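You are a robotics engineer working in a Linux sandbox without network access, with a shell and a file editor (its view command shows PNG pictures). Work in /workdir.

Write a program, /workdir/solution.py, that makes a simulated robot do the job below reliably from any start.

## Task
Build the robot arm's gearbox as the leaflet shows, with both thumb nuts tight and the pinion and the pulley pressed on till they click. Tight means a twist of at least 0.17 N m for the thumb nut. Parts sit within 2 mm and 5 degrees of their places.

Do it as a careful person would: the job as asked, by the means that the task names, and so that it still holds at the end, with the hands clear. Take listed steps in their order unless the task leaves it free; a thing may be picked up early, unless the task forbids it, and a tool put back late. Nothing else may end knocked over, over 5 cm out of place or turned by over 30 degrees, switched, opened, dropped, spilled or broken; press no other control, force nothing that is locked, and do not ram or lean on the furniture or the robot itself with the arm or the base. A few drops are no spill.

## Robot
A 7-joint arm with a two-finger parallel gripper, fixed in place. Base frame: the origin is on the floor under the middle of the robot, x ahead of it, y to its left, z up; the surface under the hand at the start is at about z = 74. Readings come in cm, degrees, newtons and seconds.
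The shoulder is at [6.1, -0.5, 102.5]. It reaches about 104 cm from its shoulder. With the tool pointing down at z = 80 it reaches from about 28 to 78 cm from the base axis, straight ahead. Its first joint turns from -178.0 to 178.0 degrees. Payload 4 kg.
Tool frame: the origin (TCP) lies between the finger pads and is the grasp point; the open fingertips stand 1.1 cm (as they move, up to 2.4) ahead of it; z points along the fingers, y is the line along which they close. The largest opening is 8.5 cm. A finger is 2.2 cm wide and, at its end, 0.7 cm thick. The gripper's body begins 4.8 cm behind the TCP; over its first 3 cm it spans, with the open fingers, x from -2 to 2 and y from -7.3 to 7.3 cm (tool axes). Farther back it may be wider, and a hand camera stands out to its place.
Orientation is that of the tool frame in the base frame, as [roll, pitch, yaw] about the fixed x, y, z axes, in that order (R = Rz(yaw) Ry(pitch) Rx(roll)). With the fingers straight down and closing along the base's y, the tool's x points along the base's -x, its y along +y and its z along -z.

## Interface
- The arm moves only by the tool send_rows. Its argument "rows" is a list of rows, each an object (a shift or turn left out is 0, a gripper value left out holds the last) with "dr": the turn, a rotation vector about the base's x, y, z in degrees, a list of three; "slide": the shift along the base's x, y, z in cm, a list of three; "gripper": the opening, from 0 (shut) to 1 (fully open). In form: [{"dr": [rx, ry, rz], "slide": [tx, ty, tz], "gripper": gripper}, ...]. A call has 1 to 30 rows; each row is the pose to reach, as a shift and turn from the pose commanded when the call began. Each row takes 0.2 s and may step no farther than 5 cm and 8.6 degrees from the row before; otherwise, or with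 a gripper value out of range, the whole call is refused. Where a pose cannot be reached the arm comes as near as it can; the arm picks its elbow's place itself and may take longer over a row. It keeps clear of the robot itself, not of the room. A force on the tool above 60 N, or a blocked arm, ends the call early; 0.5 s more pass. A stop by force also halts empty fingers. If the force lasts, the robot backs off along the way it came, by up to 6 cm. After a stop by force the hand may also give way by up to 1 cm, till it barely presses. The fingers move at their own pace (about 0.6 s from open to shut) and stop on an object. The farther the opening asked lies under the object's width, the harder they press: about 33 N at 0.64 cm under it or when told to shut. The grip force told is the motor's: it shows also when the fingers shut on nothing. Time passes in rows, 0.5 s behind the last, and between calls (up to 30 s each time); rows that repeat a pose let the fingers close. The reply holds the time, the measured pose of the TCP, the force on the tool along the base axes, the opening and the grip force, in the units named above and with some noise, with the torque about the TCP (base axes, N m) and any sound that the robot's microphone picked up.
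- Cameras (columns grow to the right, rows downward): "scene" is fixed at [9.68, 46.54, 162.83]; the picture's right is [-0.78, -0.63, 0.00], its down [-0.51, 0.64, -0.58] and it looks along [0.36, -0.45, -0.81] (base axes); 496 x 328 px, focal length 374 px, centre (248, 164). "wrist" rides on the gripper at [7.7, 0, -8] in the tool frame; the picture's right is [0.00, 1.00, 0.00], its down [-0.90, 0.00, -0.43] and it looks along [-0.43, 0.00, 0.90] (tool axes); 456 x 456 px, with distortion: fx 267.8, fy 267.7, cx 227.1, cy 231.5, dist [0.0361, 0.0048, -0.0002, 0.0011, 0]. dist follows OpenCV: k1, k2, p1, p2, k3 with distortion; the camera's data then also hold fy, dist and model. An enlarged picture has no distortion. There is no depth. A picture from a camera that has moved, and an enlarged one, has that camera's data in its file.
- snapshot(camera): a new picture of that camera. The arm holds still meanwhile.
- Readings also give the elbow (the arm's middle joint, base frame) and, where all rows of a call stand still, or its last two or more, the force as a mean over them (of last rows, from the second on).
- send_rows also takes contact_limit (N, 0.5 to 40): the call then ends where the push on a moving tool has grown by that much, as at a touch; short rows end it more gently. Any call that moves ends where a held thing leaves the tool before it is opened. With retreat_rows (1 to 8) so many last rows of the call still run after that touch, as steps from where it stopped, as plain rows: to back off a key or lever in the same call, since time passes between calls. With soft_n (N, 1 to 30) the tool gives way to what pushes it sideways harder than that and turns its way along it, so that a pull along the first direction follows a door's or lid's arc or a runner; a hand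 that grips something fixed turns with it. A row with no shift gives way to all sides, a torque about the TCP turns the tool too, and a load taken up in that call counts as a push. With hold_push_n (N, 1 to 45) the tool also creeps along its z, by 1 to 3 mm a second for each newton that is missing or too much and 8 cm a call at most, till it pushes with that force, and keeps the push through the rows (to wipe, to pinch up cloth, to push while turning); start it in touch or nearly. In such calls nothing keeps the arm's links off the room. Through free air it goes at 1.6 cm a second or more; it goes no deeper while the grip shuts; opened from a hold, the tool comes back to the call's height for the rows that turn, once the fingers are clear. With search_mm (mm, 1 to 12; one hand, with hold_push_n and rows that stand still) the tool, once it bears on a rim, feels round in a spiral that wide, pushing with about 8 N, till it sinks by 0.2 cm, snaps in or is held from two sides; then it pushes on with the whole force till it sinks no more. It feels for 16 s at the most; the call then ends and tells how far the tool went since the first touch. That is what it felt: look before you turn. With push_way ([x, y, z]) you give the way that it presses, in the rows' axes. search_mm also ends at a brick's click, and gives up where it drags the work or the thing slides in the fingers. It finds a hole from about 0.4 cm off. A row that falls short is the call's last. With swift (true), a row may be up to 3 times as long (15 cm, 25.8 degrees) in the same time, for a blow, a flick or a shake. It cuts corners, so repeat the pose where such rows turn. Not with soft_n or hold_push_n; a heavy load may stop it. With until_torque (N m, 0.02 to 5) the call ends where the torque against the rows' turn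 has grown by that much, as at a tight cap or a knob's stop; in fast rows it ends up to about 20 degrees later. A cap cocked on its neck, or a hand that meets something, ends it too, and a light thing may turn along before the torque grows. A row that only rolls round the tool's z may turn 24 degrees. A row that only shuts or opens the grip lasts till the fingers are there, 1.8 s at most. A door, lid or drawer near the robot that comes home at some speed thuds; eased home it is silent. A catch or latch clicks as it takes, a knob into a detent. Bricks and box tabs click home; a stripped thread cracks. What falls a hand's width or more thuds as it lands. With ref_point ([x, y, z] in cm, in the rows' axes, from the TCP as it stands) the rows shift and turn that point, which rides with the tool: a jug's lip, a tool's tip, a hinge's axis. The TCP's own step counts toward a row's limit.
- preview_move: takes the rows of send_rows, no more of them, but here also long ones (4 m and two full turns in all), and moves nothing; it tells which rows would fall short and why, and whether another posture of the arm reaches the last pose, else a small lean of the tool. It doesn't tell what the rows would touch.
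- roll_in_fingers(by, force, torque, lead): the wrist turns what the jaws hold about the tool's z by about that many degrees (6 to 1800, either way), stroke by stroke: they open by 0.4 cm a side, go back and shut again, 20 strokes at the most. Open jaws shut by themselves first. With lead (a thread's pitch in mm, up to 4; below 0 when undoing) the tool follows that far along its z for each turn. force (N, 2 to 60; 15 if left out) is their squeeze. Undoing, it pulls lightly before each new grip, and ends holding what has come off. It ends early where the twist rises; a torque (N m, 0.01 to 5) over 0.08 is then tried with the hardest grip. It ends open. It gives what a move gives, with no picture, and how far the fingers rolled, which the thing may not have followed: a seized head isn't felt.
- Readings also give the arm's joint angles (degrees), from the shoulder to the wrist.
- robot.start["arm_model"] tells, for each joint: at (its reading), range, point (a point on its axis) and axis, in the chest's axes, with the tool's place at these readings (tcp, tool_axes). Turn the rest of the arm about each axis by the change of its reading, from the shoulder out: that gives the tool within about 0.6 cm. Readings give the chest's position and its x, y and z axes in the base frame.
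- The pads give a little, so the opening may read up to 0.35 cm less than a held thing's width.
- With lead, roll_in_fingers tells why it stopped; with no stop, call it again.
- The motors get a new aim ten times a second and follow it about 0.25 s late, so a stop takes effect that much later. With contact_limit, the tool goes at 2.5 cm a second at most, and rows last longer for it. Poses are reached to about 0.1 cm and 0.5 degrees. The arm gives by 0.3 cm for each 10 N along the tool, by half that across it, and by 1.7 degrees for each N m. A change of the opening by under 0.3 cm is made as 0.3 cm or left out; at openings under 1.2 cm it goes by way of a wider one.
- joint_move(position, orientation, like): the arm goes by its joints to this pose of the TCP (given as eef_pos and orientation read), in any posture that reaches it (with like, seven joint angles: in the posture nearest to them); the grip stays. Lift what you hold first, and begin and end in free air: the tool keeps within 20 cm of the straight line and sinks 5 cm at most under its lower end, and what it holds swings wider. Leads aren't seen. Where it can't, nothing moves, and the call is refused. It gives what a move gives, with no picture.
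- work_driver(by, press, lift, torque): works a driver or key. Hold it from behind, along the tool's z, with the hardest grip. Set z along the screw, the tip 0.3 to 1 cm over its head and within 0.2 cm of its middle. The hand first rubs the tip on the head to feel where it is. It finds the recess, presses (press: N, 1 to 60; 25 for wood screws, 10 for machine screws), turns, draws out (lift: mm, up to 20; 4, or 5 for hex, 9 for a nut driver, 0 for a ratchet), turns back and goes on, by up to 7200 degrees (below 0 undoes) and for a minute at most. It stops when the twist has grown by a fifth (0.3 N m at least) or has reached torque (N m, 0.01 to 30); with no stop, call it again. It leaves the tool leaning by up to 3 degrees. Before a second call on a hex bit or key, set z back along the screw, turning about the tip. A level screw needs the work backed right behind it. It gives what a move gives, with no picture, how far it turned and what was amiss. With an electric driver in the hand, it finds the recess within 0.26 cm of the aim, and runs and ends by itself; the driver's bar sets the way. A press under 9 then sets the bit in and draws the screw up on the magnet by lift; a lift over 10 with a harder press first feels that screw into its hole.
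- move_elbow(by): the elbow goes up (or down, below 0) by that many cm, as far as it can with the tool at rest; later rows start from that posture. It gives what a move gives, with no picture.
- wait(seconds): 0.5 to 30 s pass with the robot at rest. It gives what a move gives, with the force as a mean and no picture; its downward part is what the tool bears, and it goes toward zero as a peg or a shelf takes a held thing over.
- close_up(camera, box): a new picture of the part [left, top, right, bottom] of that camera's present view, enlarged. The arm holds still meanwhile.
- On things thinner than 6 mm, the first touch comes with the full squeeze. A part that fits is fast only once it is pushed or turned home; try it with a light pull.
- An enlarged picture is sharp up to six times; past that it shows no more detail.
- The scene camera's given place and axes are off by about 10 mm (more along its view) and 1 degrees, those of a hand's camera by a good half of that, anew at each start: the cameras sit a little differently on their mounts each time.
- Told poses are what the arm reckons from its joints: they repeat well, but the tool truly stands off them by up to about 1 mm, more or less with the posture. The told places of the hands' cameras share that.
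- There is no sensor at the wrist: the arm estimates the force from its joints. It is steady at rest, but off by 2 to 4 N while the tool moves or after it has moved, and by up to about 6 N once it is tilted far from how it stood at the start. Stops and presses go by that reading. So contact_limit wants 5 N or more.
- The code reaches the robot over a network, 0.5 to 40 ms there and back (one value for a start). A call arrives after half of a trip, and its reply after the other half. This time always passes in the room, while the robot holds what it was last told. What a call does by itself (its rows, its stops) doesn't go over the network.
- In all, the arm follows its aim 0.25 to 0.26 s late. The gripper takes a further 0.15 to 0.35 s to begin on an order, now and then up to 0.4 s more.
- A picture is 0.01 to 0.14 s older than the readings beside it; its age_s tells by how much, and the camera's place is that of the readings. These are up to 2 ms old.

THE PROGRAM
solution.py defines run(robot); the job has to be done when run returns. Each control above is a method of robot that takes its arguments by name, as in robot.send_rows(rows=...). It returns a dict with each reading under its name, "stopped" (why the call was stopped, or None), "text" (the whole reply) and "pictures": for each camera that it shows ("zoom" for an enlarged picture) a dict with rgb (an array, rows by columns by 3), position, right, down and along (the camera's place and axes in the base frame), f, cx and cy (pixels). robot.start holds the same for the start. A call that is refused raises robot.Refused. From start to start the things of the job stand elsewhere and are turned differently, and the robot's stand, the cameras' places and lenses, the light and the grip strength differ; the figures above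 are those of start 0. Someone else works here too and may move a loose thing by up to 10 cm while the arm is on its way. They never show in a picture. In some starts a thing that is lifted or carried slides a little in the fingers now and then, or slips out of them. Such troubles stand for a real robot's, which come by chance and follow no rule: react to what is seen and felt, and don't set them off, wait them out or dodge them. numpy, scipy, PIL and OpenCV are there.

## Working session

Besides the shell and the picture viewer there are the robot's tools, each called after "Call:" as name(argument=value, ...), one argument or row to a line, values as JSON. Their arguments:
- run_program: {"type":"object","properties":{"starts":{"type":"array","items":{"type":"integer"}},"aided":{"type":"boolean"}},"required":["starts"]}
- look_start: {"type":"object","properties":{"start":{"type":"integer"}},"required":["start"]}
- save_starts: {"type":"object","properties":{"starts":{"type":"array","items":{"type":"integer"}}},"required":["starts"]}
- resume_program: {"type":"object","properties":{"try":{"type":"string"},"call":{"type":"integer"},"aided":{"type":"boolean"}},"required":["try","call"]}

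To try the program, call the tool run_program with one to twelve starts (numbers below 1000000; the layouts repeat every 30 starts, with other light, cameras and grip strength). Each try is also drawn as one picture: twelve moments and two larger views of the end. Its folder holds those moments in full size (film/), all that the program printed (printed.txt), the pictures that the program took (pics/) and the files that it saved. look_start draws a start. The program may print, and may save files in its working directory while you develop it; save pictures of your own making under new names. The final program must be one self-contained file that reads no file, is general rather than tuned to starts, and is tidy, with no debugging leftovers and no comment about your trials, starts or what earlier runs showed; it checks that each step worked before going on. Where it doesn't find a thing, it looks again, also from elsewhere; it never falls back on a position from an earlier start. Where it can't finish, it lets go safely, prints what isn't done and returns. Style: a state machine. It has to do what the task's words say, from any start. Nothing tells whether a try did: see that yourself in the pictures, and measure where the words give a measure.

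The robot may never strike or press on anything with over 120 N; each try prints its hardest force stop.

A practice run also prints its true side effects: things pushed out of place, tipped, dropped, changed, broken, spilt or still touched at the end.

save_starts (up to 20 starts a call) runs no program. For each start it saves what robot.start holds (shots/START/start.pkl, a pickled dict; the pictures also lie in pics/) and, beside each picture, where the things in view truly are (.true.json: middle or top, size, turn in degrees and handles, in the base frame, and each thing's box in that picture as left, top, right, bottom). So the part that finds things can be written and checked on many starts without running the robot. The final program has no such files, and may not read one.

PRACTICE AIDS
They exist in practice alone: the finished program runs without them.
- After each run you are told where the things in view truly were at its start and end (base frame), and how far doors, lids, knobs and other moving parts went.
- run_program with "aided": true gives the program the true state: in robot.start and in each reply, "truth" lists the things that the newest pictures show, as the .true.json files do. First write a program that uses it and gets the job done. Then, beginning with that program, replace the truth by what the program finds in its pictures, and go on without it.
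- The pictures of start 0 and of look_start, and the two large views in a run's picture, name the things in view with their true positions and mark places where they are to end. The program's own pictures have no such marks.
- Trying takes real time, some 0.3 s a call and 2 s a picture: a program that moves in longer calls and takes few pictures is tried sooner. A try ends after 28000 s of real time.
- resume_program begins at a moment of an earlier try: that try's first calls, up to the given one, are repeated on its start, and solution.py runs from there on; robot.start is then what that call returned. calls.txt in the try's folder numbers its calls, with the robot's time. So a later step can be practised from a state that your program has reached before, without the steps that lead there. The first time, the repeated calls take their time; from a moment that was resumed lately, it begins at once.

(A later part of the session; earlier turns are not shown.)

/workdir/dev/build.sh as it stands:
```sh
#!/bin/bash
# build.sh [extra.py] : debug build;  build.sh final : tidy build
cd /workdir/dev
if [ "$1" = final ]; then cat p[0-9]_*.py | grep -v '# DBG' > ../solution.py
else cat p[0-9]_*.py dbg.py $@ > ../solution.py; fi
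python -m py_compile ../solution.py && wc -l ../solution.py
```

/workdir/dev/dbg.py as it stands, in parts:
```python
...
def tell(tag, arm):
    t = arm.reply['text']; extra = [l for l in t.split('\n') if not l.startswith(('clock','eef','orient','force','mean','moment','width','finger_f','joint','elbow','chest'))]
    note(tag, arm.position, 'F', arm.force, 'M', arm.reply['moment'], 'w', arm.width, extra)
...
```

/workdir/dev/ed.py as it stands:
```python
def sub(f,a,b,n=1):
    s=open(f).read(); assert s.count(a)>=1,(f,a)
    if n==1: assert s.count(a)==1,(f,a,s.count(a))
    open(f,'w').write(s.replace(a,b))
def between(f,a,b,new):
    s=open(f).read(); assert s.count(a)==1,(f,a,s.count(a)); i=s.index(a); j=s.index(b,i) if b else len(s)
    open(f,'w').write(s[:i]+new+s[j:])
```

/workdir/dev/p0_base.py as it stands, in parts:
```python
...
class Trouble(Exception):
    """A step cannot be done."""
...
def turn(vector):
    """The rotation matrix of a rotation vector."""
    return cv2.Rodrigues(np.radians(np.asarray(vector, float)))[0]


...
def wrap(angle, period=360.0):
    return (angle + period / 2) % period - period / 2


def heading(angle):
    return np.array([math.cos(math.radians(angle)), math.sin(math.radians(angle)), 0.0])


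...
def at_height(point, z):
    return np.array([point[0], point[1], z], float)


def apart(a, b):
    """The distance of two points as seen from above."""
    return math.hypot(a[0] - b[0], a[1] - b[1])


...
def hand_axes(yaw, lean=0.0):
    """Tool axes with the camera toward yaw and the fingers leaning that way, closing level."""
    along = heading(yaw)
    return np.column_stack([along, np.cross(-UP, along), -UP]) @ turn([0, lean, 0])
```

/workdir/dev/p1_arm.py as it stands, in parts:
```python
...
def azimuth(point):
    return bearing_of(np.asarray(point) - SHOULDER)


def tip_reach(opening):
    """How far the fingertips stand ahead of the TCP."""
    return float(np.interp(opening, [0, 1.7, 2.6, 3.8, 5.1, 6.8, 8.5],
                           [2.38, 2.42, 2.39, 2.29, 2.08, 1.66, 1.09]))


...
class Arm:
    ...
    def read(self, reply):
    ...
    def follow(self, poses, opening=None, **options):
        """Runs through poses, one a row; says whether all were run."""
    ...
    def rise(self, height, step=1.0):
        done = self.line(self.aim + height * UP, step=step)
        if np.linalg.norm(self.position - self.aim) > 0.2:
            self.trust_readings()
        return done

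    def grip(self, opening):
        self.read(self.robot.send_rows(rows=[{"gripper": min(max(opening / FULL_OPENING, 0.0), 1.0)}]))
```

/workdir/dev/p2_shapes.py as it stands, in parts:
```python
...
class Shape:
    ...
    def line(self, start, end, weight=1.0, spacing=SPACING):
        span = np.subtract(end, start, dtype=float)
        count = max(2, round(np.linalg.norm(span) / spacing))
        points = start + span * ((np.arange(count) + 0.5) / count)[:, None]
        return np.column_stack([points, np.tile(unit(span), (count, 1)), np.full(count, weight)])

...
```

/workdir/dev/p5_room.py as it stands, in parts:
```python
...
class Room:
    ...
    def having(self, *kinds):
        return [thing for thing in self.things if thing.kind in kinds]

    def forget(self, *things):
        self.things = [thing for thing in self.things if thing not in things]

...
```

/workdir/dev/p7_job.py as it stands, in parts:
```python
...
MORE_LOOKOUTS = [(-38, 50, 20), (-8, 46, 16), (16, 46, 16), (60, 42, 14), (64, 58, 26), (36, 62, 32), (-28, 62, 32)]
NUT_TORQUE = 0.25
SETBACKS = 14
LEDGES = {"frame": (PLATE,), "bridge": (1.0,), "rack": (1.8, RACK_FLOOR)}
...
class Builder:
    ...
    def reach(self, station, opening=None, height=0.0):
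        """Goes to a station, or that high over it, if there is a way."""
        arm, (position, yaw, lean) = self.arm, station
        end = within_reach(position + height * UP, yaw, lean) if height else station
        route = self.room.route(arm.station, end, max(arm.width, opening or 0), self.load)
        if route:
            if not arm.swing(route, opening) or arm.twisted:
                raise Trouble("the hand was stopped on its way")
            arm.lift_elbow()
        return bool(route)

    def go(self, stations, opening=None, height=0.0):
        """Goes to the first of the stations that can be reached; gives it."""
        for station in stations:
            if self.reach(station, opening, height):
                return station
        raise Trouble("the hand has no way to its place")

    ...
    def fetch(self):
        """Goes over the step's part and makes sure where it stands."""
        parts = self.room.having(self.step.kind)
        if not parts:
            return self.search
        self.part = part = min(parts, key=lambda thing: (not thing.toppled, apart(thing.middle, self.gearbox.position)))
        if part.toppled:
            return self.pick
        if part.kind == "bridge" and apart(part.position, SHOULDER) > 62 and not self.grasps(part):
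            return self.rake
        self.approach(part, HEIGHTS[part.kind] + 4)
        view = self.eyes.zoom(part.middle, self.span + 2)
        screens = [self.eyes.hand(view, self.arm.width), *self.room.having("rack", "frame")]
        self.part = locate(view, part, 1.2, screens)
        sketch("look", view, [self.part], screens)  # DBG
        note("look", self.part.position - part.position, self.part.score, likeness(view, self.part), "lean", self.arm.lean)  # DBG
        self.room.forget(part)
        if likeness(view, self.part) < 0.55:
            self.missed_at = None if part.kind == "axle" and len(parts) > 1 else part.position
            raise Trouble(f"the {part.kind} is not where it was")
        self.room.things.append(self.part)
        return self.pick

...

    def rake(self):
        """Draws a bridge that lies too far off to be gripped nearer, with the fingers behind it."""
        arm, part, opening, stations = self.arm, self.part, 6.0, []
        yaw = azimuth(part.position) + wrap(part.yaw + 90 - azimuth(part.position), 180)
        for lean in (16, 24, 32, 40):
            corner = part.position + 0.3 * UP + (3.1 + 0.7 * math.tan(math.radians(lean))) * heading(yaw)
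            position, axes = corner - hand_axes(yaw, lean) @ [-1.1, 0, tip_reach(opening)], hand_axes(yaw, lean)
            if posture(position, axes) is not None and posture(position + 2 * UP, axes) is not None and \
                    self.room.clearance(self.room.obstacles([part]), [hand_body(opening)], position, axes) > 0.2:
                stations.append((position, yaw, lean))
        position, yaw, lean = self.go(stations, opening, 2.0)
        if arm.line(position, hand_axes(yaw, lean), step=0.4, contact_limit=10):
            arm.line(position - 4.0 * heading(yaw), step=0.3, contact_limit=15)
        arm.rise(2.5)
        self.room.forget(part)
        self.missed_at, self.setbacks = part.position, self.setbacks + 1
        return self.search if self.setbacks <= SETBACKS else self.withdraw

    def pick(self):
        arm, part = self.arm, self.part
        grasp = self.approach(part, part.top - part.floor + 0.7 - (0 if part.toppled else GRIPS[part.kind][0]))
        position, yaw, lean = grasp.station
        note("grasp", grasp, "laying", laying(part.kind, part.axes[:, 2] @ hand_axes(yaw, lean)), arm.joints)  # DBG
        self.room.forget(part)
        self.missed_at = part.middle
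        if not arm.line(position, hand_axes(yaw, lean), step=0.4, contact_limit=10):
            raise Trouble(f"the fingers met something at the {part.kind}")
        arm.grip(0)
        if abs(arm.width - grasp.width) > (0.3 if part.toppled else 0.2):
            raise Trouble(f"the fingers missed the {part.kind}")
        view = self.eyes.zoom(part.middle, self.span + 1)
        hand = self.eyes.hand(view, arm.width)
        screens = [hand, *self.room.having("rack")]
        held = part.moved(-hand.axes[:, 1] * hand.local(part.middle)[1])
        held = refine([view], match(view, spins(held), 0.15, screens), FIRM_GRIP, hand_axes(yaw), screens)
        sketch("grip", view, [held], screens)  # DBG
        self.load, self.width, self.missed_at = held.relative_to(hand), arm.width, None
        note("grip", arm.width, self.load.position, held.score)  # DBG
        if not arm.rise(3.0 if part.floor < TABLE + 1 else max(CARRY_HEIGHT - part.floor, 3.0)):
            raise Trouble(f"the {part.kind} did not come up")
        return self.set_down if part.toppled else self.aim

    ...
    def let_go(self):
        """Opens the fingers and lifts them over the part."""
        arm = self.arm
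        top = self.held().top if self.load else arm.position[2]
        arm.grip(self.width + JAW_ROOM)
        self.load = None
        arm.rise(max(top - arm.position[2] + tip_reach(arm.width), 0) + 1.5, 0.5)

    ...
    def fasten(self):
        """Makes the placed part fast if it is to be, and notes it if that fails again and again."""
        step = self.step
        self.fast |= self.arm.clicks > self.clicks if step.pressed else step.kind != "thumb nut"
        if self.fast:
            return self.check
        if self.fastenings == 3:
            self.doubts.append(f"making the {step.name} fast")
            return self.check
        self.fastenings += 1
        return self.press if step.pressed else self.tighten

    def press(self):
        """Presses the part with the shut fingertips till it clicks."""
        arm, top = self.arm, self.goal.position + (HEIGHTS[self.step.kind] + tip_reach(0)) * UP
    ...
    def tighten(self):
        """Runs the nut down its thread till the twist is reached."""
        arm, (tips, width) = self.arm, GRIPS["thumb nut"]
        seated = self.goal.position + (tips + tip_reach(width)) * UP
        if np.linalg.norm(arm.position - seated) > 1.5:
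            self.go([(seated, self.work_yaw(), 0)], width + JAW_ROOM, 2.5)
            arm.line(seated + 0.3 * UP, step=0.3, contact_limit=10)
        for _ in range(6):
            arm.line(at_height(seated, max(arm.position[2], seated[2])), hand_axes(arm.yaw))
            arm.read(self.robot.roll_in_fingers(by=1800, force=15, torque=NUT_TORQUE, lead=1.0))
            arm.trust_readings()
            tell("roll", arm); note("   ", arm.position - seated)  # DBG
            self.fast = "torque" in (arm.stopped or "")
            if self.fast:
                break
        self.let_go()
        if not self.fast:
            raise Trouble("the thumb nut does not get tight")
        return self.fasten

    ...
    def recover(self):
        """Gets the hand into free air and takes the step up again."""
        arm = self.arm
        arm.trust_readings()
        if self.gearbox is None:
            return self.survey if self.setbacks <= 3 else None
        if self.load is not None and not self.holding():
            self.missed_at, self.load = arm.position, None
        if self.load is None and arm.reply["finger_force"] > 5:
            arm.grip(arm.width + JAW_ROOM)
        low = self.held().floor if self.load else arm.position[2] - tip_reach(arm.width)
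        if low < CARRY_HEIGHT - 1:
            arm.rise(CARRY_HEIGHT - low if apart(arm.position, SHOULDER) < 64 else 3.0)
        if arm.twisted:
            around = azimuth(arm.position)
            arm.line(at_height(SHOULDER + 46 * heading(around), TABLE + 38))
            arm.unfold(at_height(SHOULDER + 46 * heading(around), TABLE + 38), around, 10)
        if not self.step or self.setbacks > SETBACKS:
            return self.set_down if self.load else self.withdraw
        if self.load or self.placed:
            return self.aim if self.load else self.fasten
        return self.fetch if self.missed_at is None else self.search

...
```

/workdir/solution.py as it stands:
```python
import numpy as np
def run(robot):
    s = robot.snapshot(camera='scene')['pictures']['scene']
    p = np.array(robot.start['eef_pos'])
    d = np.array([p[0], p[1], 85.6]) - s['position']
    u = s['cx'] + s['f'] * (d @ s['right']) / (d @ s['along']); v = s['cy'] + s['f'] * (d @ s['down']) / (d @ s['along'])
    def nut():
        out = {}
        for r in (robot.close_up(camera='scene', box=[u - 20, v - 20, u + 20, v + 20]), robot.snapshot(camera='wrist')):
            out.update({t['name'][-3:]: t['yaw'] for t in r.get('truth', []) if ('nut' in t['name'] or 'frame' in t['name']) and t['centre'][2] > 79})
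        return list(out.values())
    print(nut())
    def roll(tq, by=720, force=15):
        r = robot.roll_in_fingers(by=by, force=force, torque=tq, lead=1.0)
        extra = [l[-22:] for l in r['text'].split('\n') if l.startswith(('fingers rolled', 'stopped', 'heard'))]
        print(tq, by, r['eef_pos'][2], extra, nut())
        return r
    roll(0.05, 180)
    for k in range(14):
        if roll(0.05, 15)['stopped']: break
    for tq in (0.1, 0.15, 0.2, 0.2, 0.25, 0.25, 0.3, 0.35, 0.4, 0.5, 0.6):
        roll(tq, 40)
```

```bash
cd /workdir/dev && cat > e2.py <<'EOF'
exec(open('ed.py').read())
f='p7_job.py'
between(f,"    def rake(self):","    def pick(self):",'''    def draw_near(self):
        """Drags a bridge that lies too far off to be gripped, with the fingertips on its top."""
        arm, part, opening = self.arm, self.part, 3.6
        yaw = azimuth(part.position) + wrap(part.yaw + 90 - azimuth(part.position), 180)
        top = at_height(part.position, part.top)
        position, yaw, lean = self.go([(top - hand_axes(yaw, lean) @ [-1.1, 0, tip_reach(opening)], yaw, lean)
                                       for lean in (12, 20, 28, 36, 44)], opening, 2.0)
        self.room.forget(part)
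        self.missed_at, self.setbacks = part.position, self.setbacks + 1
        arm.line(position + 0.5 * UP, hand_axes(yaw, lean), step=0.4, contact_limit=10)
        arm.line(position - 0.5 * UP, step=0.15, contact_limit=6)
        arm.line(arm.aim - 0.2 * UP)
        distance = max(apart(part.position, SHOULDER) - 69.5, 3.0)
        arm.line(arm.aim - distance * heading(azimuth(part.position)), step=0.3, contact_limit=15)
        arm.rise(2.5)
        return self.search if self.setbacks <= SETBACKS else self.withdraw

''')
sub(f,"return self.rake","return self.draw_near")
sub(f,"NUT_TORQUE = 0.25\n","NUT_TORQUE, LAST_TURN = 0.2, 16\n")
sub(f,'''        """Runs the nut down its thread till the twist is reached."""''','''        """Runs the nut down its thread till the twist is reached, and gives it a last firm turn."""''')
sub(f,'''            if self.fast:
                break
        self.let_go()
''','''            if self.fast:
                arm.line(at_height(arm.position, seated[2]), hand_axes(arm.yaw + LAST_TURN))
                arm.grip(0)
                self.fast = abs(arm.width - width) < 0.2
                for _ in range(4):
                    arm.line(arm.aim, turn(-UP * LAST_TURN / 4) @ arm.aim_axes)
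                tell("last turn", arm)  # DBG
                break
        self.let_go()
''')
sub(f,'''                raise Trouble("the hand was stopped on its way")''','''                raise Trouble(arm.stopped or "the arm left its posture")''')
sub(f,'''        if self.load is None and arm.reply["finger_force"] > 5:''','''        if self.setbacks % 5 == 0:
            self.room.forget(*self.room.having("unknown"))
        if self.load is None and arm.reply["finger_force"] > 5:''')
EOF
python3 e2.py && ./build.sh && grep -n "def let_go" -A9 p7_job.py
```

```text
2090 ../solution.py
403:    def let_go(self):
404-        """Opens the fingers and lifts them over the part."""
405-        arm = self.arm
406-        top = self.held().top if self.load else arm.position[2]
407-        arm.grip(self.width + JAW_ROOM)
408-        self.load = None
409-        arm.rise(max(top - arm.position[2] + tip_reach(arm.width), 0) + 1.5, 0.5)
410-
411-    def aim(self):
412-        """Carries the part over the gearbox and measures it and its peg from one stand."""
```

```bash
cd /workdir/dev && cat > e3.py <<'EOF'
exec(open('ed.py').read())
f='p7_job.py'
sub(f,'''                for _ in range(4):
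                    arm.line(arm.aim, turn(-UP * LAST_TURN / 4) @ arm.aim_axes)
''','''                arm.follow([(arm.aim, turn(-UP * angle) @ arm.aim_axes) for angle in range(1, LAST_TURN + 1)])
''')
EOF
python3 e3.py && ./build.sh
```

```text
2089 ../solution.py
```

Call:
run_program(
  starts=[3,6,13,14,16,18,0,2,12,10],
  aided=true,
)

```text
start 3: the program ran to its end; ended at 1044 s after 444 calls; force stops 0; side effects: none; picture: runs/025_start3/film.png
truly, at the start (base frame, cm): gearbox frame middle [57.5, 13.0, 80.0], turned -90.0 degrees; steel axle middle [48.2, 6.9, 77.3], turned -126.0 degrees; steel axle middle [45.5, 3.4, 77.3], turned -126.0 degrees; steel axle middle [42.9, -0.2, 77.3], turned -126.0 degrees; double gear middle [48.3, 32.3, 75.1], turned 177.0 degrees; double gear middle [79.5, 43.2, 75.1], turned -178.0 degrees; output gear middle [63.8, 34.7, 76.0], turned -100.0 degrees; short spacer middle [73.0, -10.4, 74.6], turned -85.0 degrees; short spacer middle [44.6, -6.7, 74.6], turned -41.0 degrees; long spacer middle [47.4, -13.6, 75.2], turned -46.0 degrees; pillar middle [67.0, 16.1, 75.8], turned -99.0 degrees; pillar middle [60.7, -8.0, 75.8], turned -93.0 degrees; gearbox bridge middle [77.1, 25.5, 74.5], turned 93.0 degrees; ball bearing middle [37.9, 31.1, 74.5], turned 65.0 degrees; motor pinion middle [47.3, 14.6, 74.7], turned 113.0 degrees; thumb nut middle [70.5, 0.7, 74.7], turned -13.0 degrees
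truly, at the end (base frame, cm): gearbox frame middle [57.5, 13.0, 80.0], turned -89.0 degrees; steel axle middle [57.5, 15.2, 81.9], turned -62.0 degrees; steel axle middle [57.5, 11.8, 81.9], turned -65.0 degrees; double gear middle [57.5, 15.2, 81.4], turned -134.0 degrees; double gear middle [57.6, 11.9, 82.6], turned -85.0 degrees; output gear middle [57.5, 8.5, 84.7], turned -47.0 degrees; pillar middle [57.4, 22.3, 82.0], turned -18.0 degrees; gearbox bridge middle [57.5, 13.1, 84.4], turned -89.0 degrees; ball bearing middle [57.6, 8.5, 84.9], turned 113.0 degrees; thumb nut middle [57.4, 22.2, 85.6], turned 66.0 degrees; thumb nut middle [57.6, 3.8, 85.6], turned 97.0 degrees; belt pulley middle [57.5, 8.5, 86.3], turned -46.0 degrees; axle rack middle [45.5, 3.4, 74.9], turned -126.0 degrees
The gearbox is built.

start 6: the program ran to its end; ended at 535 s after 372 calls; force stops 0; side effects: none; picture: runs/025_start6/film.png
truly, at the start (base frame, cm): gearbox frame middle [45.9, 18.4, 80.0], turned -89.0 degrees; steel axle middle [56.4, 7.5, 77.3], turned -72.0 degrees; steel axle middle [57.7, 3.3, 77.3], turned -72.0 degrees; steel axle middle [59.1, -0.9, 77.3], turned -72.0 degrees; double gear middle [44.2, 38.2, 75.1], turned -172.0 degrees; double gear middle [58.6, 27.8, 75.1], turned -16.0 degrees; output gear middle [50.7, 48.3, 76.0], turned 150.0 degrees; short spacer middle [53.3, 16.4, 74.6], turned 124.0 degrees; short spacer middle [58.5, 21.2, 74.6], turned 82.0 degrees; long spacer middle [60.9, -8.6, 75.2], turned -110.0 degrees; pillar middle [68.9, 3.9, 75.8], turned 64.0 degrees; pillar middle [64.5, -16.7, 75.8], turned -50.0 degrees; gearbox bridge middle [66.0, 18.0, 74.5], turned -90.0 degrees; ball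 bearing middle [73.0, 15.1, 74.5], turned -70.0 degrees; motor pinion middle [73.7, 31.5, 74.7], turned -78.0 degrees; thumb nut middle [66.1, 35.6, 74.7], turned 16.0 degrees
truly, at the end (base frame, cm): gearbox frame middle [45.9, 18.4, 80.0], turned -89.0 degrees; steel axle middle [56.4, 7.5, 77.3], turned -72.0 degrees; steel axle middle [57.7, 3.3, 77.3], turned -72.0 degrees; steel axle middle [59.1, -0.9, 77.3], turned -72.0 degrees; double gear middle [44.2, 38.2, 75.1], turned -172.0 degrees; double gear middle [58.6, 27.8, 75.1], turned -16.0 degrees; output gear middle [50.7, 48.3, 76.0], turned 150.0 degrees; short spacer middle [53.3, 16.4, 74.6], turned 124.0 degrees; short spacer middle [58.5, 21.2, 74.6], turned 82.0 degrees; long spacer middle [60.9, -8.6, 75.2], turned -110.0 degrees; pillar middle [68.9, 3.9, 75.8], turned 64.0 degrees; pillar middle [64.5, -16.7, 75.8], turned -50.0 degrees; gearbox bridge middle [66.0, 18.0, 74.5], turned -90.0 degrees; ball bearing middle [73.0, 15.1, 74.5], turned -70.0 degrees; motor pinion middle [73.7, 31.5, 74.7], turned -78.0 degrees; thumb nut middle [66.1, 35.6, 74.7], turned 16.0 degrees
pinion: the pinion is nowhere to be seen
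pinion: the pinion is nowhere to be seen
pinion: the pinion is nowhere to be seen
Not done: pinion, axle 1, axle 2, axle 3, gear on axle 1, spacer on axle 2, spacer on axle 3, gear on axle 2, spacer on axle 1, output gear, pillar 1, pillar 2, bridge, thumb nut 1, thumb nut 2, bearing, pulley

start 13: the program ran to its end; ended at 1018 s after 430 calls; force stops 0; side effects: none; picture: runs/025_start13/film.png
truly, at the start (base frame, cm): gearbox frame middle [51.5, 1.5, 80.0], turned -94.0 degrees; steel axle middle [51.8, -14.1, 77.3], turned -105.0 degrees; steel axle middle [50.7, -18.3, 77.3], turned -105.0 degrees; steel axle middle [49.5, -22.6, 77.3], turned -105.0 degrees; double gear middle [72.0, 20.6, 75.1], turned 10.0 degrees; double gear middle [76.4, 10.6, 75.1], turned -104.0 degrees; output gear middle [48.6, 29.5, 76.0], turned -36.0 degrees; short spacer middle [68.2, 4.5, 74.6], turned 72.0 degrees; short spacer middle [53.6, -29.0, 74.6], turned 140.0 degrees; long spacer middle [43.2, -20.6, 75.2], turned -26.0 degrees; pillar middle [79.6, -19.2, 75.8], turned 131.0 degrees; pillar middle [77.5, -12.8, 75.8], turned -111.0 degrees; gearbox bridge middle [66.8, -9.7, 74.5], turned -115.0 degrees; ball bearing middle [56.6, 23.0, 74.5], turned -38.0 degrees; motor pinion middle [70.5, 27.5, 74.7], turned 64.0 degrees; thumb nut middle [68.5, -28.9, 74.7], turned 172.0 degrees
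truly, at the end (base frame, cm): gearbox frame middle [51.5, 1.4, 80.0], turned -94.0 degrees; steel axle middle [51.7, 3.6, 81.9], turned 41.0 degrees; steel axle middle [51.5, 0.3, 81.9], turned 40.0 degrees; double gear middle [51.5, 0.2, 82.6], turned 87.0 degrees; double gear middle [51.7, 3.6, 81.4], turned -94.0 degrees; output gear middle [51.3, -3.1, 84.7], turned -168.0 degrees; pillar middle [51.0, -7.7, 82.0], turned 50.0 degrees; gearbox bridge middle [51.6, 1.5, 84.4], turned -94.0 degrees; ball bearing middle [51.3, -3.1, 84.9], turned -161.0 degrees; thumb nut middle [51.0, -7.7, 85.6], turned 86.0 degrees; thumb nut middle [52.1, 10.6, 85.6], turned 2.0 degrees; belt pulley middle [51.3, -3.1, 86.3], turned 62.0 degrees; axle rack middle [50.6, -18.3, 74.9], turned -105.0 degrees
gear on axle 2: the fingers missed the double gear
The gearbox is built.

start 14: the program ran to its end; ended at 989 s after 421 calls; force stops 0; side effects: none; picture: runs/025_start14/film.png
truly, at the start (base frame, cm): gearbox frame middle [47.7, 15.2, 80.0], turned 126.0 degrees; steel axle middle [63.0, 3.1, 77.3], turned -91.0 degrees; steel axle middle [62.9, -1.3, 77.3], turned -91.0 degrees; steel axle middle [62.9, -5.7, 77.3], turned -91.0 degrees; double gear middle [67.1, 54.5, 75.1], turned -107.0 degrees; double gear middle [59.4, 48.1, 75.1], turned -175.0 degrees; output gear middle [38.5, 33.3, 76.0], turned 157.0 degrees; short spacer middle [72.5, -5.2, 74.6], turned -18.0 degrees; long spacer middle [36.8, -4.6, 75.2], turned 76.0 degrees; pillar middle [43.6, -2.5, 75.8], turned 46.0 degrees; pillar middle [69.5, 2.4, 75.8], turned -154.0 degrees; gearbox bridge middle [65.7, 19.6, 74.5], turned -90.0 degrees; ball bearing middle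 [67.0, 36.2, 74.5], turned 151.0 degrees; motor pinion middle [60.1, 29.7, 74.7], turned 157.0 degrees; thumb nut middle [70.7, -8.9, 74.7], turned -92.0 degrees; thumb nut middle [55.5, -2.9, 74.7], turned 136.0 degrees
truly, at the end (base frame, cm): gearbox frame middle [47.5, 15.0, 80.0], turned 125.0 degrees; steel axle middle [48.8, 13.2, 81.9], turned 166.0 degrees; steel axle middle [46.8, 16.0, 81.9], turned -95.0 degrees; double gear middle [46.9, 16.0, 82.6], turned 157.0 degrees; double gear middle [48.8, 13.2, 81.4], turned 81.0 degrees; output gear middle [44.9, 18.7, 84.7], turned 51.0 degrees; pillar middle [52.8, 7.4, 82.0], turned -7.0 degrees; pillar middle [42.3, 22.5, 82.0], turned 112.0 degrees; gearbox bridge middle [47.6, 15.0, 84.4], turned 125.0 degrees; ball bearing middle [44.9, 18.7, 84.9], turned 65.0 degrees; motor pinion middle [50.7, 10.4, 81.0], turned 90.0 degrees; thumb nut middle [42.3, 22.5, 85.6], turned -148.0 degrees; thumb nut middle [52.8, 7.4, 85.6], turned 71.0 degrees; belt pulley middle [44.9, 18.7, 86.3], turned 81.0 degrees; axle rack middle [63.0, -1.3, 74.9], turned -90.0 degrees
The gearbox is built.

start 16: the program ran to its end; ended at 998 s after 441 calls; force stops 0; side effects: none; picture: runs/025_start16/film.png
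truly, at the start (base frame, cm): gearbox frame middle [59.7, 9.2, 80.0], turned 75.0 degrees; steel axle middle [51.2, -12.4, 77.3], turned -68.0 degrees; steel axle middle [52.8, -16.5, 77.3], turned -68.0 degrees; steel axle middle [54.5, -20.5, 77.3], turned -68.0 degrees; double gear middle [47.9, 20.3, 75.1], turned 54.0 degrees; double gear middle [50.9, 43.4, 75.1], turned -90.0 degrees; output gear middle [63.2, 46.9, 76.0], turned 46.0 degrees; short spacer middle [42.9, -17.7, 74.6], turned 105.0 degrees; short spacer middle [44.6, 0.9, 74.6], turned -75.0 degrees; long spacer middle [67.0, -20.3, 75.2], turned 172.0 degrees; pillar middle [61.6, -12.9, 75.8], turned -139.0 degrees; pillar middle [77.7, -5.3, 75.8], turned 50.0 degrees; gearbox bridge middle [72.8, 8.5, 74.5], turned -79.0 degrees; ball bearing middle [78.9, 33.0, 74.5], turned 172.0 degrees; motor pinion middle [54.4, 37.5, 74.7], turned 169.0 degrees; thumb nut middle [73.2, -6.8, 74.7], turned 17.0 degrees
truly, at the end (base frame, cm): gearbox frame middle [59.8, 9.2, 80.0], turned 75.0 degrees; steel axle middle [59.2, 7.0, 81.9], turned 26.0 degrees; steel axle middle [60.1, 10.3, 81.9], turned 27.0 degrees; double gear middle [59.2, 7.0, 81.4], turned 106.0 degrees; double gear middle [60.1, 10.3, 82.6], turned -74.0 degrees; output gear middle [61.0, 13.6, 84.7], turned 77.0 degrees; pillar middle [62.2, 18.0, 82.0], turned -136.0 degrees; gearbox bridge middle [59.8, 9.1, 84.4], turned 75.0 degrees; ball bearing middle [61.0, 13.6, 84.9], turned -117.0 degrees; thumb nut middle [57.4, 0.3, 85.6], turned 132.0 degrees; thumb nut middle [62.2, 18.0, 85.6], turned 52.0 degrees; belt pulley middle [61.0, 13.6, 86.3], turned -25.0 degrees; axle rack middle [52.8, -16.5, 74.9], turned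 -68.0 degrees
The gearbox is built.

start 18: the program ran to its end; ended at 961 s after 487 calls; force stops 0; side effects: none; picture: runs/025_start18/film.png
truly, at the start (base frame, cm): gearbox frame middle [57.5, 23.0, 80.0], turned -90.0 degrees; steel axle middle [66.8, 7.8, 77.3], turned -100.0 degrees; steel axle middle [66.1, 3.5, 77.3], turned -100.0 degrees; steel axle middle [65.3, -0.9, 77.3], turned -100.0 degrees; double gear middle [45.3, 27.5, 75.1], turned 61.0 degrees; double gear middle [54.2, 45.9, 75.1], turned 30.0 degrees; output gear middle [75.0, 15.5, 76.0], turned -108.0 degrees; short spacer middle [77.9, 30.7, 74.6], turned -88.0 degrees; short spacer middle [48.0, 17.9, 74.6], turned -137.0 degrees; long spacer middle [47.4, 12.3, 75.2], turned -106.0 degrees; pillar middle [57.1, -12.3, 75.8], turned -1.0 degrees; pillar middle [59.2, -6.8, 75.8], turned 83.0 degrees; gearbox bridge middle [66.7, 24.8, 74.5], turned -96.0 degrees; ball bearing middle [64.9, 51.2, 74.5], turned -66.0 degrees; motor pinion middle [65.2, 43.9, 74.7], turned -31.0 degrees; thumb nut middle [52.6, 6.0, 74.7], turned 127.0 degrees
truly, at the end (base frame, cm): gearbox frame middle [55.9, 22.9, 80.5], turned -93.0 degrees; steel axle middle [55.7, 25.1, 82.3], turned -57.0 degrees; steel axle middle [55.5, 21.7, 82.3], turned -58.0 degrees; double gear middle [55.7, 25.1, 81.9], turned 114.0 degrees; double gear middle [55.3, 21.7, 83.1], turned 88.0 degrees; output gear middle [54.7, 18.3, 85.1], turned -80.0 degrees; short spacer middle [55.4, 25.1, 83.6], turned -42.0 degrees; long spacer middle [55.3, 18.3, 81.9], turned 3.0 degrees; pillar middle [55.0, 13.7, 82.5], turned 96.0 degrees; pillar middle [56.1, 32.1, 82.5], turned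 -173.0 degrees; gearbox bridge middle [62.7, 23.2, 74.5], turned -90.0 degrees; motor pinion middle [56.1, 28.5, 81.5], turned 88.0 degrees; thumb nut middle [52.6, 6.0, 74.7], turned 127.0 degrees; thumb nut middle [39.6, 14.9, 74.7], turned -72.0 degrees; belt pulley middle [38.7, 51.2, 74.7], turned -164.0 degrees; motor shaft middle [56.1, 28.5, 81.4], turned to 1.6 degrees (shut 0.0, open 360.0)
truly, parts that move: motor shaft turns from 0 (shut) to 360 (open) degrees: 1.6 at the start, 1.6 to 1.6 on the way, 1.6 at the end
pinion: the pinion is not where it was
bridge: the fingers cannot get at the bridge
bridge: the fingers cannot get at the bridge
bridge: the fingers cannot get at the bridge
bridge: the fingers cannot get at the bridge
bridge: the fingers cannot get at the bridge
bridge: the fingers cannot get at the bridge
bridge: the fingers cannot get at the bridge
bridge: the fingers cannot get at the bridge
bridge: the fingers cannot get at the bridge
bridge: the fingers cannot get at the bridge
bridge: the fingers cannot get at the bridge
Not done: bridge, thumb nut 1, thumb nut 2, bearing, pulley

start 0: the program ran to its end; ended at 991 s after 405 calls; force stops 0; side effects: none; picture: runs/025_start0/film.png
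truly, at the start (base frame, cm): gearbox frame middle [52.5, 3.0, 80.0], turned -90.0 degrees; steel axle middle [58.2, -18.2, 77.3], turned -86.0 degrees; steel axle middle [58.5, -22.6, 77.3], turned -86.0 degrees; steel axle middle [58.8, -27.0, 77.3], turned -86.0 degrees; double gear middle [41.6, 31.2, 75.1], turned -6.0 degrees; double gear middle [47.5, 20.3, 75.1], turned -110.0 degrees; output gear middle [51.6, 34.3, 76.0], turned 19.0 degrees; short spacer middle [67.8, -25.0, 74.6], turned -79.0 degrees; short spacer middle [47.9, -19.4, 74.6], turned 36.0 degrees; long spacer middle [40.4, -4.3, 75.2], turned 29.0 degrees; pillar middle [71.6, -16.4, 75.8], turned 15.0 degrees; pillar middle [52.8, -15.6, 75.8], turned 137.0 degrees; gearbox bridge middle [68.3, -0.6, 74.5], turned -84.0 degrees; ball bearing middle [50.9, 42.2, 74.5], turned 138.0 degrees; motor pinion middle [69.8, 29.9, 74.7], turned 38.0 degrees; thumb nut middle [56.2, 22.4, 74.7], turned -113.0 degrees
truly, at the end (base frame, cm): gearbox frame middle [52.5, 2.9, 80.0], turned -90.0 degrees; steel axle middle [52.5, 5.2, 81.9], turned 44.0 degrees; steel axle middle [52.5, 1.8, 81.9], turned 44.0 degrees; double gear middle [52.5, 1.8, 82.6], turned 48.0 degrees; double gear middle [52.5, 5.2, 81.4], turned -59.0 degrees; output gear middle [52.5, -1.6, 84.7], turned -118.0 degrees; gearbox bridge middle [52.5, 3.0, 84.4], turned -90.0 degrees; ball bearing middle [52.5, -1.6, 84.9], turned 9.0 degrees; thumb nut middle [52.5, 12.1, 85.6], turned -60.0 degrees; thumb nut middle [52.5, -6.3, 85.6], turned -92.0 degrees; belt pulley middle [52.5, -1.6, 86.3], turned 10.0 degrees; axle rack middle [58.5, -22.6, 74.9], turned -86.0 degrees
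truly, parts that move: motor shaft turns from 0 (shut) to 360 (open) degrees: 0 at the start, 0 to 0 on the way, 0 at the end
The gearbox is built.

start 2: the program ran to its end; ended at 535 s after 267 calls; force stops 0; side effects: none; picture: runs/025_start2/film.png
truly, at the start (base frame, cm): gearbox frame middle [43.4, 35.0, 80.0], turned 172.0 degrees; steel axle middle [48.4, 15.4, 77.3], turned -79.0 degrees; steel axle middle [49.3, 11.1, 77.3], turned -79.0 degrees; steel axle middle [50.2, 6.8, 77.3], turned -79.0 degrees; double gear middle [73.1, 38.5, 75.1], turned 7.0 degrees; double gear middle [51.9, 54.3, 75.1], turned -137.0 degrees; output gear middle [45.9, 24.1, 76.0], turned 59.0 degrees; short spacer middle [37.0, 25.0, 74.6], turned 87.0 degrees; long spacer middle [30.7, 11.3, 75.2], turned 55.0 degrees; pillar middle [63.3, 20.7, 75.8], turned -13.0 degrees; pillar middle [59.6, 27.6, 75.8], turned 85.0 degrees; gearbox bridge middle [65.3, 35.8, 74.5], turned -89.0 degrees; ball bearing middle [41.2, 49.7, 74.5], turned -25.0 degrees; motor pinion middle [55.8, 63.3, 74.7], turned 25.0 degrees; thumb nut middle [63.3, 4.8, 74.7], turned -57.0 degrees; thumb nut middle [58.8, 5.8, 74.7], turned 64.0 degrees
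truly, at the end (base frame, cm): gearbox frame middle [43.4, 35.0, 80.0], turned 172.0 degrees; steel axle middle [45.6, 34.7, 81.9], turned -148.0 degrees; steel axle middle [48.5, 28.6, 74.4], turned 106.0 degrees; steel axle middle [50.3, 6.7, 77.3], turned -79.0 degrees; double gear middle [73.1, 38.5, 75.1], turned 7.0 degrees; double gear middle [51.9, 54.3, 75.1], turned -137.0 degrees; output gear middle [45.7, 24.0, 76.0], turned 65.0 degrees; short spacer middle [37.0, 25.0, 74.6], turned 87.0 degrees; long spacer middle [30.7, 11.3, 75.2], turned 55.0 degrees; pillar middle [63.3, 20.7, 75.8], turned -13.0 degrees; pillar middle [59.6, 27.6, 75.8], turned 85.0 degrees; gearbox bridge middle [65.3, 35.8, 74.5], turned -89.0 degrees; ball bearing middle [41.2, 49.7, 74.5], turned -25.0 degrees; motor pinion middle [48.9, 34.3, 81.0], turned -156.0 degrees; thumb nut middle [63.3, 4.8, 74.7], turned -57.0 degrees; thumb nut middle [58.8, 5.8, 74.7], turned 64.0 degrees
axle 2: stopped in row 9: the held thing left the tool; the commanded pose is now the measured one
axle 2: the fingers cannot get at the axle
axle 2: the fingers cannot get at the axle
axle 2: the fingers cannot get at the axle
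axle 2: the fingers cannot get at the axle
axle 2: the fingers cannot get at the axle
axle 2: the fingers cannot get at the axle
axle 2: the fingers cannot get at the axle
axle 2: the fingers cannot get at the axle
axle 2: the fingers cannot get at the axle
axle 2: the fingers cannot get at the axle
axle 2: the fingers cannot get at the axle
axle 2: the fingers cannot get at the axle
axle 2: the fingers cannot get at the axle
axle 2: the fingers cannot get at the axle
Not done: axle 2, axle 3, gear on axle 1, spacer on axle 2, spacer on axle 3, gear on axle 2, spacer on axle 1, output gear, pillar 1, pillar 2, bridge, thumb nut 1, thumb nut 2, bearing, pulley

start 12: the program ran to its end; ended at 979 s after 444 calls; force stops 0; side effects: none; picture: runs/025_start12/film.png
truly, at the start (base frame, cm): gearbox frame middle [55.1, 5.2, 80.0], turned 176.0 degrees; steel axle middle [49.3, -11.1, 77.3], turned -76.0 degrees; steel axle middle [50.4, -15.4, 77.3], turned -76.0 degrees; steel axle middle [51.5, -19.7, 77.3], turned -76.0 degrees; double gear middle [49.1, 37.1, 75.1], turned -49.0 degrees; double gear middle [49.4, 15.4, 75.1], turned -1.0 degrees; output gear middle [73.1, 6.5, 76.0], turned -165.0 degrees; short spacer middle [42.3, -20.1, 74.6], turned -153.0 degrees; short spacer middle [64.4, -13.4, 74.6], turned -72.0 degrees; long spacer middle [64.8, -3.4, 75.2], turned 170.0 degrees; pillar middle [70.9, -3.3, 75.8], turned 108.0 degrees; pillar middle [65.0, -23.3, 75.8], turned 54.0 degrees; gearbox bridge middle [69.1, 18.0, 74.5], turned 0.0 degrees; ball bearing middle [76.6, 32.9, 74.5], turned 3.0 degrees; motor pinion middle [55.3, 23.4, 74.7], turned -36.0 degrees; thumb nut middle [64.0, -18.4, 74.7], turned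 -136.0 degrees
truly, at the end (base frame, cm): gearbox frame middle [55.1, 5.2, 80.0], turned 176.0 degrees; steel axle middle [57.3, 5.0, 81.9], turned -51.0 degrees; steel axle middle [53.9, 5.3, 81.9], turned -47.0 degrees; double gear middle [53.9, 5.2, 82.6], turned -77.0 degrees; double gear middle [57.3, 5.0, 81.4], turned -78.0 degrees; output gear middle [50.6, 5.5, 84.7], turned -169.0 degrees; pillar middle [64.3, 4.6, 82.0], turned 105.0 degrees; pillar middle [46.0, 5.8, 82.0], turned 74.0 degrees; gearbox bridge middle [55.1, 5.2, 84.4], turned 176.0 degrees; ball bearing middle [50.5, 5.5, 84.9], turned -10.0 degrees; motor pinion middle [60.7, 4.8, 81.0], turned -41.0 degrees; thumb nut middle [64.3, 4.6, 85.6], turned -122.0 degrees; thumb nut middle [45.9, 5.8, 85.6], turned -21.0 degrees; belt pulley middle [50.6, 5.5, 86.3], turned 123.0 degrees; axle rack middle [50.4, -15.4, 74.9], turned -76.0 degrees
The gearbox is built.

start 10: the program ran to its end; ended at 1018 s after 431 calls; force stops 0; side effects: none; picture: runs/025_start10/film.png
truly, at the start (base frame, cm): gearbox frame middle [60.2, 8.5, 80.0], turned 89.0 degrees; steel axle middle [54.3, -10.1, 77.3], turned -104.0 degrees; steel axle middle [53.3, -14.4, 77.3], turned -104.0 degrees; steel axle middle [52.2, -18.7, 77.3], turned -104.0 degrees; double gear middle [43.8, 5.0, 75.1], turned -81.0 degrees; double gear middle [56.5, 27.1, 75.1], turned -158.0 degrees; output gear middle [83.2, 38.4, 76.0], turned -49.0 degrees; short spacer middle [37.9, -12.6, 74.6], turned 17.0 degrees; short spacer middle [51.7, 8.6, 74.6], turned -13.0 degrees; long spacer middle [68.9, -5.4, 75.2], turned 167.0 degrees; pillar middle [59.5, -19.4, 75.8], turned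 -68.0 degrees; pillar middle [73.4, -20.9, 75.8], turned 110.0 degrees; gearbox bridge middle [71.0, 8.0, 74.5], turned -90.0 degrees; ball bearing middle [47.9, 19.9, 74.5], turned 62.0 degrees; motor pinion middle [64.6, 32.0, 74.7], turned 56.0 degrees; thumb nut middle [69.1, -16.3, 74.7], turned -22.0 degrees
truly, at the end (base frame, cm): gearbox frame middle [60.1, 8.5, 80.0], turned 88.0 degrees; steel axle middle [60.1, 6.3, 81.9], turned 44.0 degrees; steel axle middle [60.2, 9.7, 81.9], turned 45.0 degrees; double gear middle [60.1, 6.3, 81.4], turned 15.0 degrees; double gear middle [60.2, 9.7, 82.6], turned -91.0 degrees; output gear middle [60.2, 13.1, 84.7], turned 13.0 degrees; pillar middle [60.4, 17.7, 82.0], turned -143.0 degrees; gearbox bridge middle [60.1, 8.5, 84.4], turned 88.0 degrees; ball bearing middle [60.3, 13.1, 84.9], turned 120.0 degrees; thumb nut middle [59.9, -0.7, 85.6], turned 69.0 degrees; thumb nut middle [60.4, 17.7, 85.6], turned -147.0 degrees; belt pulley middle [60.2, 13.1, 86.3], turned -119.0 degrees; axle rack middle [53.2, -14.4, 74.9], turned -104.0 degrees
The gearbox is built.
```

```bash
cd /workdir/runs && f(){ grep -v -e ELBOW -e '^\[[0-9]*\]       ' $1/log.txt | sed 's/np.float64//g' | cut -c1-${2:-230}; }; f 025_start6 | sed -n 1,48p
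```

```text
[0] -- survey pinion
[16] frame (array([45.89, 18.21, 73.66]), -89.03105368142147, (0.6498856404387718))
[34] mount [-0.39  0.3  -0.54  0.34  0.29 -0.22] [45.9  18.44 74.01] -88.56 [0.02 0.01 0.03 0.01 0.02 0.02 0.01 0.03 0.02]
[34] leaflet 83 [76.81 17.56 74.  ] -90.06 30.34
[34] leaflet 22 [56.91 27.72 74.  ] -68.90 33.61
[34] bridge template 0.27 0.24
[34] bridge [44.23 43.41 74.  ] -89.98 0.22
[34] rack template 0.55 0.22
[34] rack [57.68  3.42 74.  ] 107.56 0.54
[37] identify [ 65.31 -16.53  75.  ] [('pillar', 1.02), ('bearing', 0.21)]
[38] identify [69.62  4.7  75.  ] [('pillar', 1.03), ('bearing', 0.23)]
[39] identify [60.81 -8.42 75.  ] [('long spacer', 0.97), ('bearing', 0.2)]
[40] identify [53.19 16.34 75.  ] [('short spacer', 1.01), ('pillar', 0.3)]
[41] identify [36.25 -1.27 75.  ] [('thumb nut', 1.1), ('bearing', 0.18)]
[44] identify [58.14 20.97 75.  ] [('short spacer', 1.06), ('pillar', 0.25)]
[45] identify [56.24 26.72 75.  ] [('output gear', -0.16), ('double gear', -0.23)]
[46] identify [44.09 37.94 75.  ] [('double gear', 0.99), ('long spacer', -1.34)]
[49] identify [56.24 26.99 75.  ] [('thumb nut', -0.3), ('pillar', -0.96)]
[52] identify [51.92 66.91 75.  ] [('pillar', 0.36), ('bearing', 0.27)]
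[53] identify [49.95 49.82 75.  ] [('output gear', 1.15), ('long spacer', 0.47)]
[58] identify [ 99.26 -20.31  75.  ] [('bearing', 0.21), ('pillar', 0.1)]
[61] identify [ 99.05 -11.21  75.  ] [('bearing', 0.19), ('pillar', 0.17)]
[62] identify [ 76.04 -56.19  75.  ] [('pillar', 0.26), ('bearing', 0.25)]
[63] identify [ 75.18 -42.9   75.  ] [('pillar', 0.25), ('thumb nut', 0.13)]
[64] identify [73.45 14.46 75.  ] [('bearing', 1.06), ('thumb nut', 0.66)]
[65] identify [67.61  8.13 75.  ] [('pillar', 0.23), ('bearing', 0.19)]
[65] STOCK [('leaflet', [76.8, 17.6]), ('leaflet', [56.9, 27.7]), ('frame', [45.9, 18.4]), ('rack', [57.7, 3.4]), ('axle', [59.0, -0.8]), ('axle', [57.7, 3.4]), ('axle', [56.3, 7.6]), ('pillar', [64.4, -16.6]), ('pillar', [68.8, 4
[65] -- fetch pinion
[65] -- search pinion
[70] identify [56.36 26.76 75.  ] [('double gear', 0.42), ('output gear', -0.18)]
[73] identify [56.23 27.04 75.  ] [('thumb nut', -0.33), ('short spacer', -0.91)]
[81] fallen pinion [45.71 25.94 81.21] [(0, (6.2), -0.37), (90, (6.2), -0.23), (98, (2.8), 0.03)]
[81] exam [48.52 26.05 77.98] 81.83 0.03 T [([73.7, 31.5, 74.7], 0)]
[88] fallen pinion [45.84 20.94 81.21] [(0, (6.3), -0.36), (90, (6.2), -0.2), (84, (5.4), -0.24)]
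[88] exam [42.76 22.7  81.38] 89.95 -0.20 T [([73.7, 31.5, 74.7], 0)]
[95] fallen pinion [45.96 15.94 81.21] [(0, (6.2), -0.38), (90, (6.2), -0.23), (64, (5.8), -0.25)]
[95] exam [43.18 17.01 81.4 ] 89.88 -0.23 T [([73.7, 31.5, 74.7], 0)]
[102] fallen pinion [46.09 10.94 81.21] [(0, (6.2), -0.36), (90, (6.2), -0.31), (88, (2.3), 0.13)]
[102] exam [49.24 10.53 77.52] 88.25 0.13 T [([73.7, 31.5, 74.7], 0)]
[110] fallen pinion [58.58  0.56 76.8 ] [(0, (-0.0), -0.29), (90, (0.0), -0.24), (0, (1.8), -0.26), (90, (1.8), -0.03), (0, (0.4), -0.26), (90, (0.4), -0.19), (89, (-1.2), 0.11)]
[110] exam [59.81 -1.76 73.96] 89.10 0.11 T [([73.7, 31.5, 74.7], 0)]
[119] fallen pinion [56.77  6.28 76.8 ] [(0, (0.0), -0.26), (90, (-0.0), 0.0), (0, (1.8), -0.31), (90, (1.8), -0.06), (0, (0.4), -0.26), (90, (0.4), -0.02), (60, (-0.8), -0.27)]
[119] exam [57.49  8.72 75.15] 89.84 0.00 T [([73.7, 31.5, 74.7], 0)]
[122] identify [51.88 66.84 75.  ] [('pillar', 0.33), ('bearing', 0.29)]
[127] identify [ 99.29 -20.45  75.  ] [('pillar', 0.19), ('bearing', 0.19)]
[130] identify [ 99.23 -12.73  75.  ] [('bearing', 0.19), ('pillar', 0.17)]
[131] identify [97.53  0.82 75.  ] [('thumb nut', 0.27), ('bearing', 0.25)]
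[132] identify [94.52 -2.01 75.  ] [('bearing', 0.2), ('pillar', 0.13)]
```

```bash
cd /workdir/runs && f(){ grep -v -e ELBOW -e '^\[[0-9]*\]       ' $1/log.txt | sed 's/np.float64//g' | cut -c1-${2:-230}; }; f 025_start18 | grep -e leaflet -e STOCK; f 025_start18 | sed -n '/fetch bridge/,$p' | head -n 50
```

```text
[33] leaflet 92 [81.52 22.87 74.  ] -89.45 30.32
[68] STOCK [('leaflet', [81.5, 22.9]), ('frame', [57.5, 23.0]), ('bridge', [66.7, 24.9]), ('rack', [66.2, 3.5]), ('axle', [66.9, 7.9]), ('axle', [66.2, 3.5]), ('axle', [65.4, -0.8]), ('pillar', [57.2, -12.3]), ('pillar', [59.3, -6
[323] -- fetch bridge
[323] -- draw_near bridge
[329] -- search bridge
[331] bridge template 0.68 0.34
[331] bridge [64.2 24.  74. ] -91.39 0.82
[331] rack template 0.79 0.19
[331] rack [66.11  3.57 74.  ] 80.21 0.71
[338] fallen bridge [64.2 24.  74.5] [(0, (-0.0), 0.55), (0, (-0.0), 0.86)]
[338] exam [64.16 23.89 74.49] 0.14 0.86 T [([64.1, 23.9, 74.5], 0, [-0.9, 6.5, 0.5])]
[338] -- fetch bridge
[338] -- draw_near bridge
[344] -- search bridge
[346] bridge template 0.70 0.34
[346] bridge [64.08 23.95 74.  ] -90.77 0.81
[346] rack template 0.77 0.19
[346] rack [66.1   3.54 74.  ] -99.75 0.70
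[353] fallen bridge [64.08 23.95 74.5 ] [(0, (-0.0), 0.57), (0, (-0.0), 0.85)]
[353] exam [64.04 23.89 74.48] 0.09 0.85 T [([64.0, 23.9, 74.5], 0, [-0.9, 6.4, 0.5])]
[353] -- fetch bridge
[353] -- draw_near bridge
[359] -- search bridge
[361] bridge template 0.60 0.32
[361] bridge [63.52 23.67 74.  ] -90.48 0.74
[361] rack template 0.79 0.18
[361] rack [66.12  3.55 74.  ] 80.24 0.69
[362] identify [52.18 21.51 75.  ] [('double gear', 0.36), ('short spacer', -0.89)]
[363] identify [51.8  17.14 75.  ] [('long spacer', 0.51), ('output gear', 0.48)]
[370] fallen bridge [63.52 23.67 74.5 ] [(2, (-0.1), 0.53), (0, (-0.1), 0.71)]
[370] exam [63.48 23.59 74.47] 0.50 0.71 T [([63.4, 23.6, 74.5], 0, [-0.6, 5.8, 0.5])]
[370] -- fetch bridge
[370] -- draw_near bridge
[376] -- search bridge
[378] bridge template 0.54 0.32
[378] bridge [62.71 23.29 74.  ] -89.78 0.77
[378] rack template 0.76 0.19
[378] rack [66.1   3.55 74.  ] -99.75 0.66
[379] identify [51.4  18.13 75.  ] [('long spacer', 0.45), ('output gear', 0.45)]
[386] fallen bridge [62.71 23.29 74.5 ] [(1, (-0.1), 0.52), (1, (-0.1), 0.64)]
[386] exam [62.82 23.23 74.46] 0.68 0.64 T [([62.7, 23.2, 74.5], 0, [-0.2, 5.1, 0.5])]
[386] -- fetch bridge
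[386] TROUBLE the fingers cannot get at the bridge None T [([62.7, 23.2, 74.5], 0, [-0.2, 5.1, 0.5])]
[386] -- recover bridge
[386] -- search bridge
[388] bridge template 0.55 0.32
[388] bridge [62.74 23.31 74.  ] -89.76 0.76
[388] rack template 0.77 0.19
[388] rack [66.12  3.57 74.  ] -99.77 0.66
[389] identify [51.54 18.12 75.  ] [('long spacer', 0.47), ('output gear', 0.44)]
[396] fallen bridge [62.74 23.31 74.5 ] [(1, (-0.0), 0.52), (1, (-0.1), 0.68)]
[396] exam [62.77 23.23 74.49] 0.58 0.68 T [([62.7, 23.2, 74.5], 0, [-0.2, 5.1, 0.5])]
```

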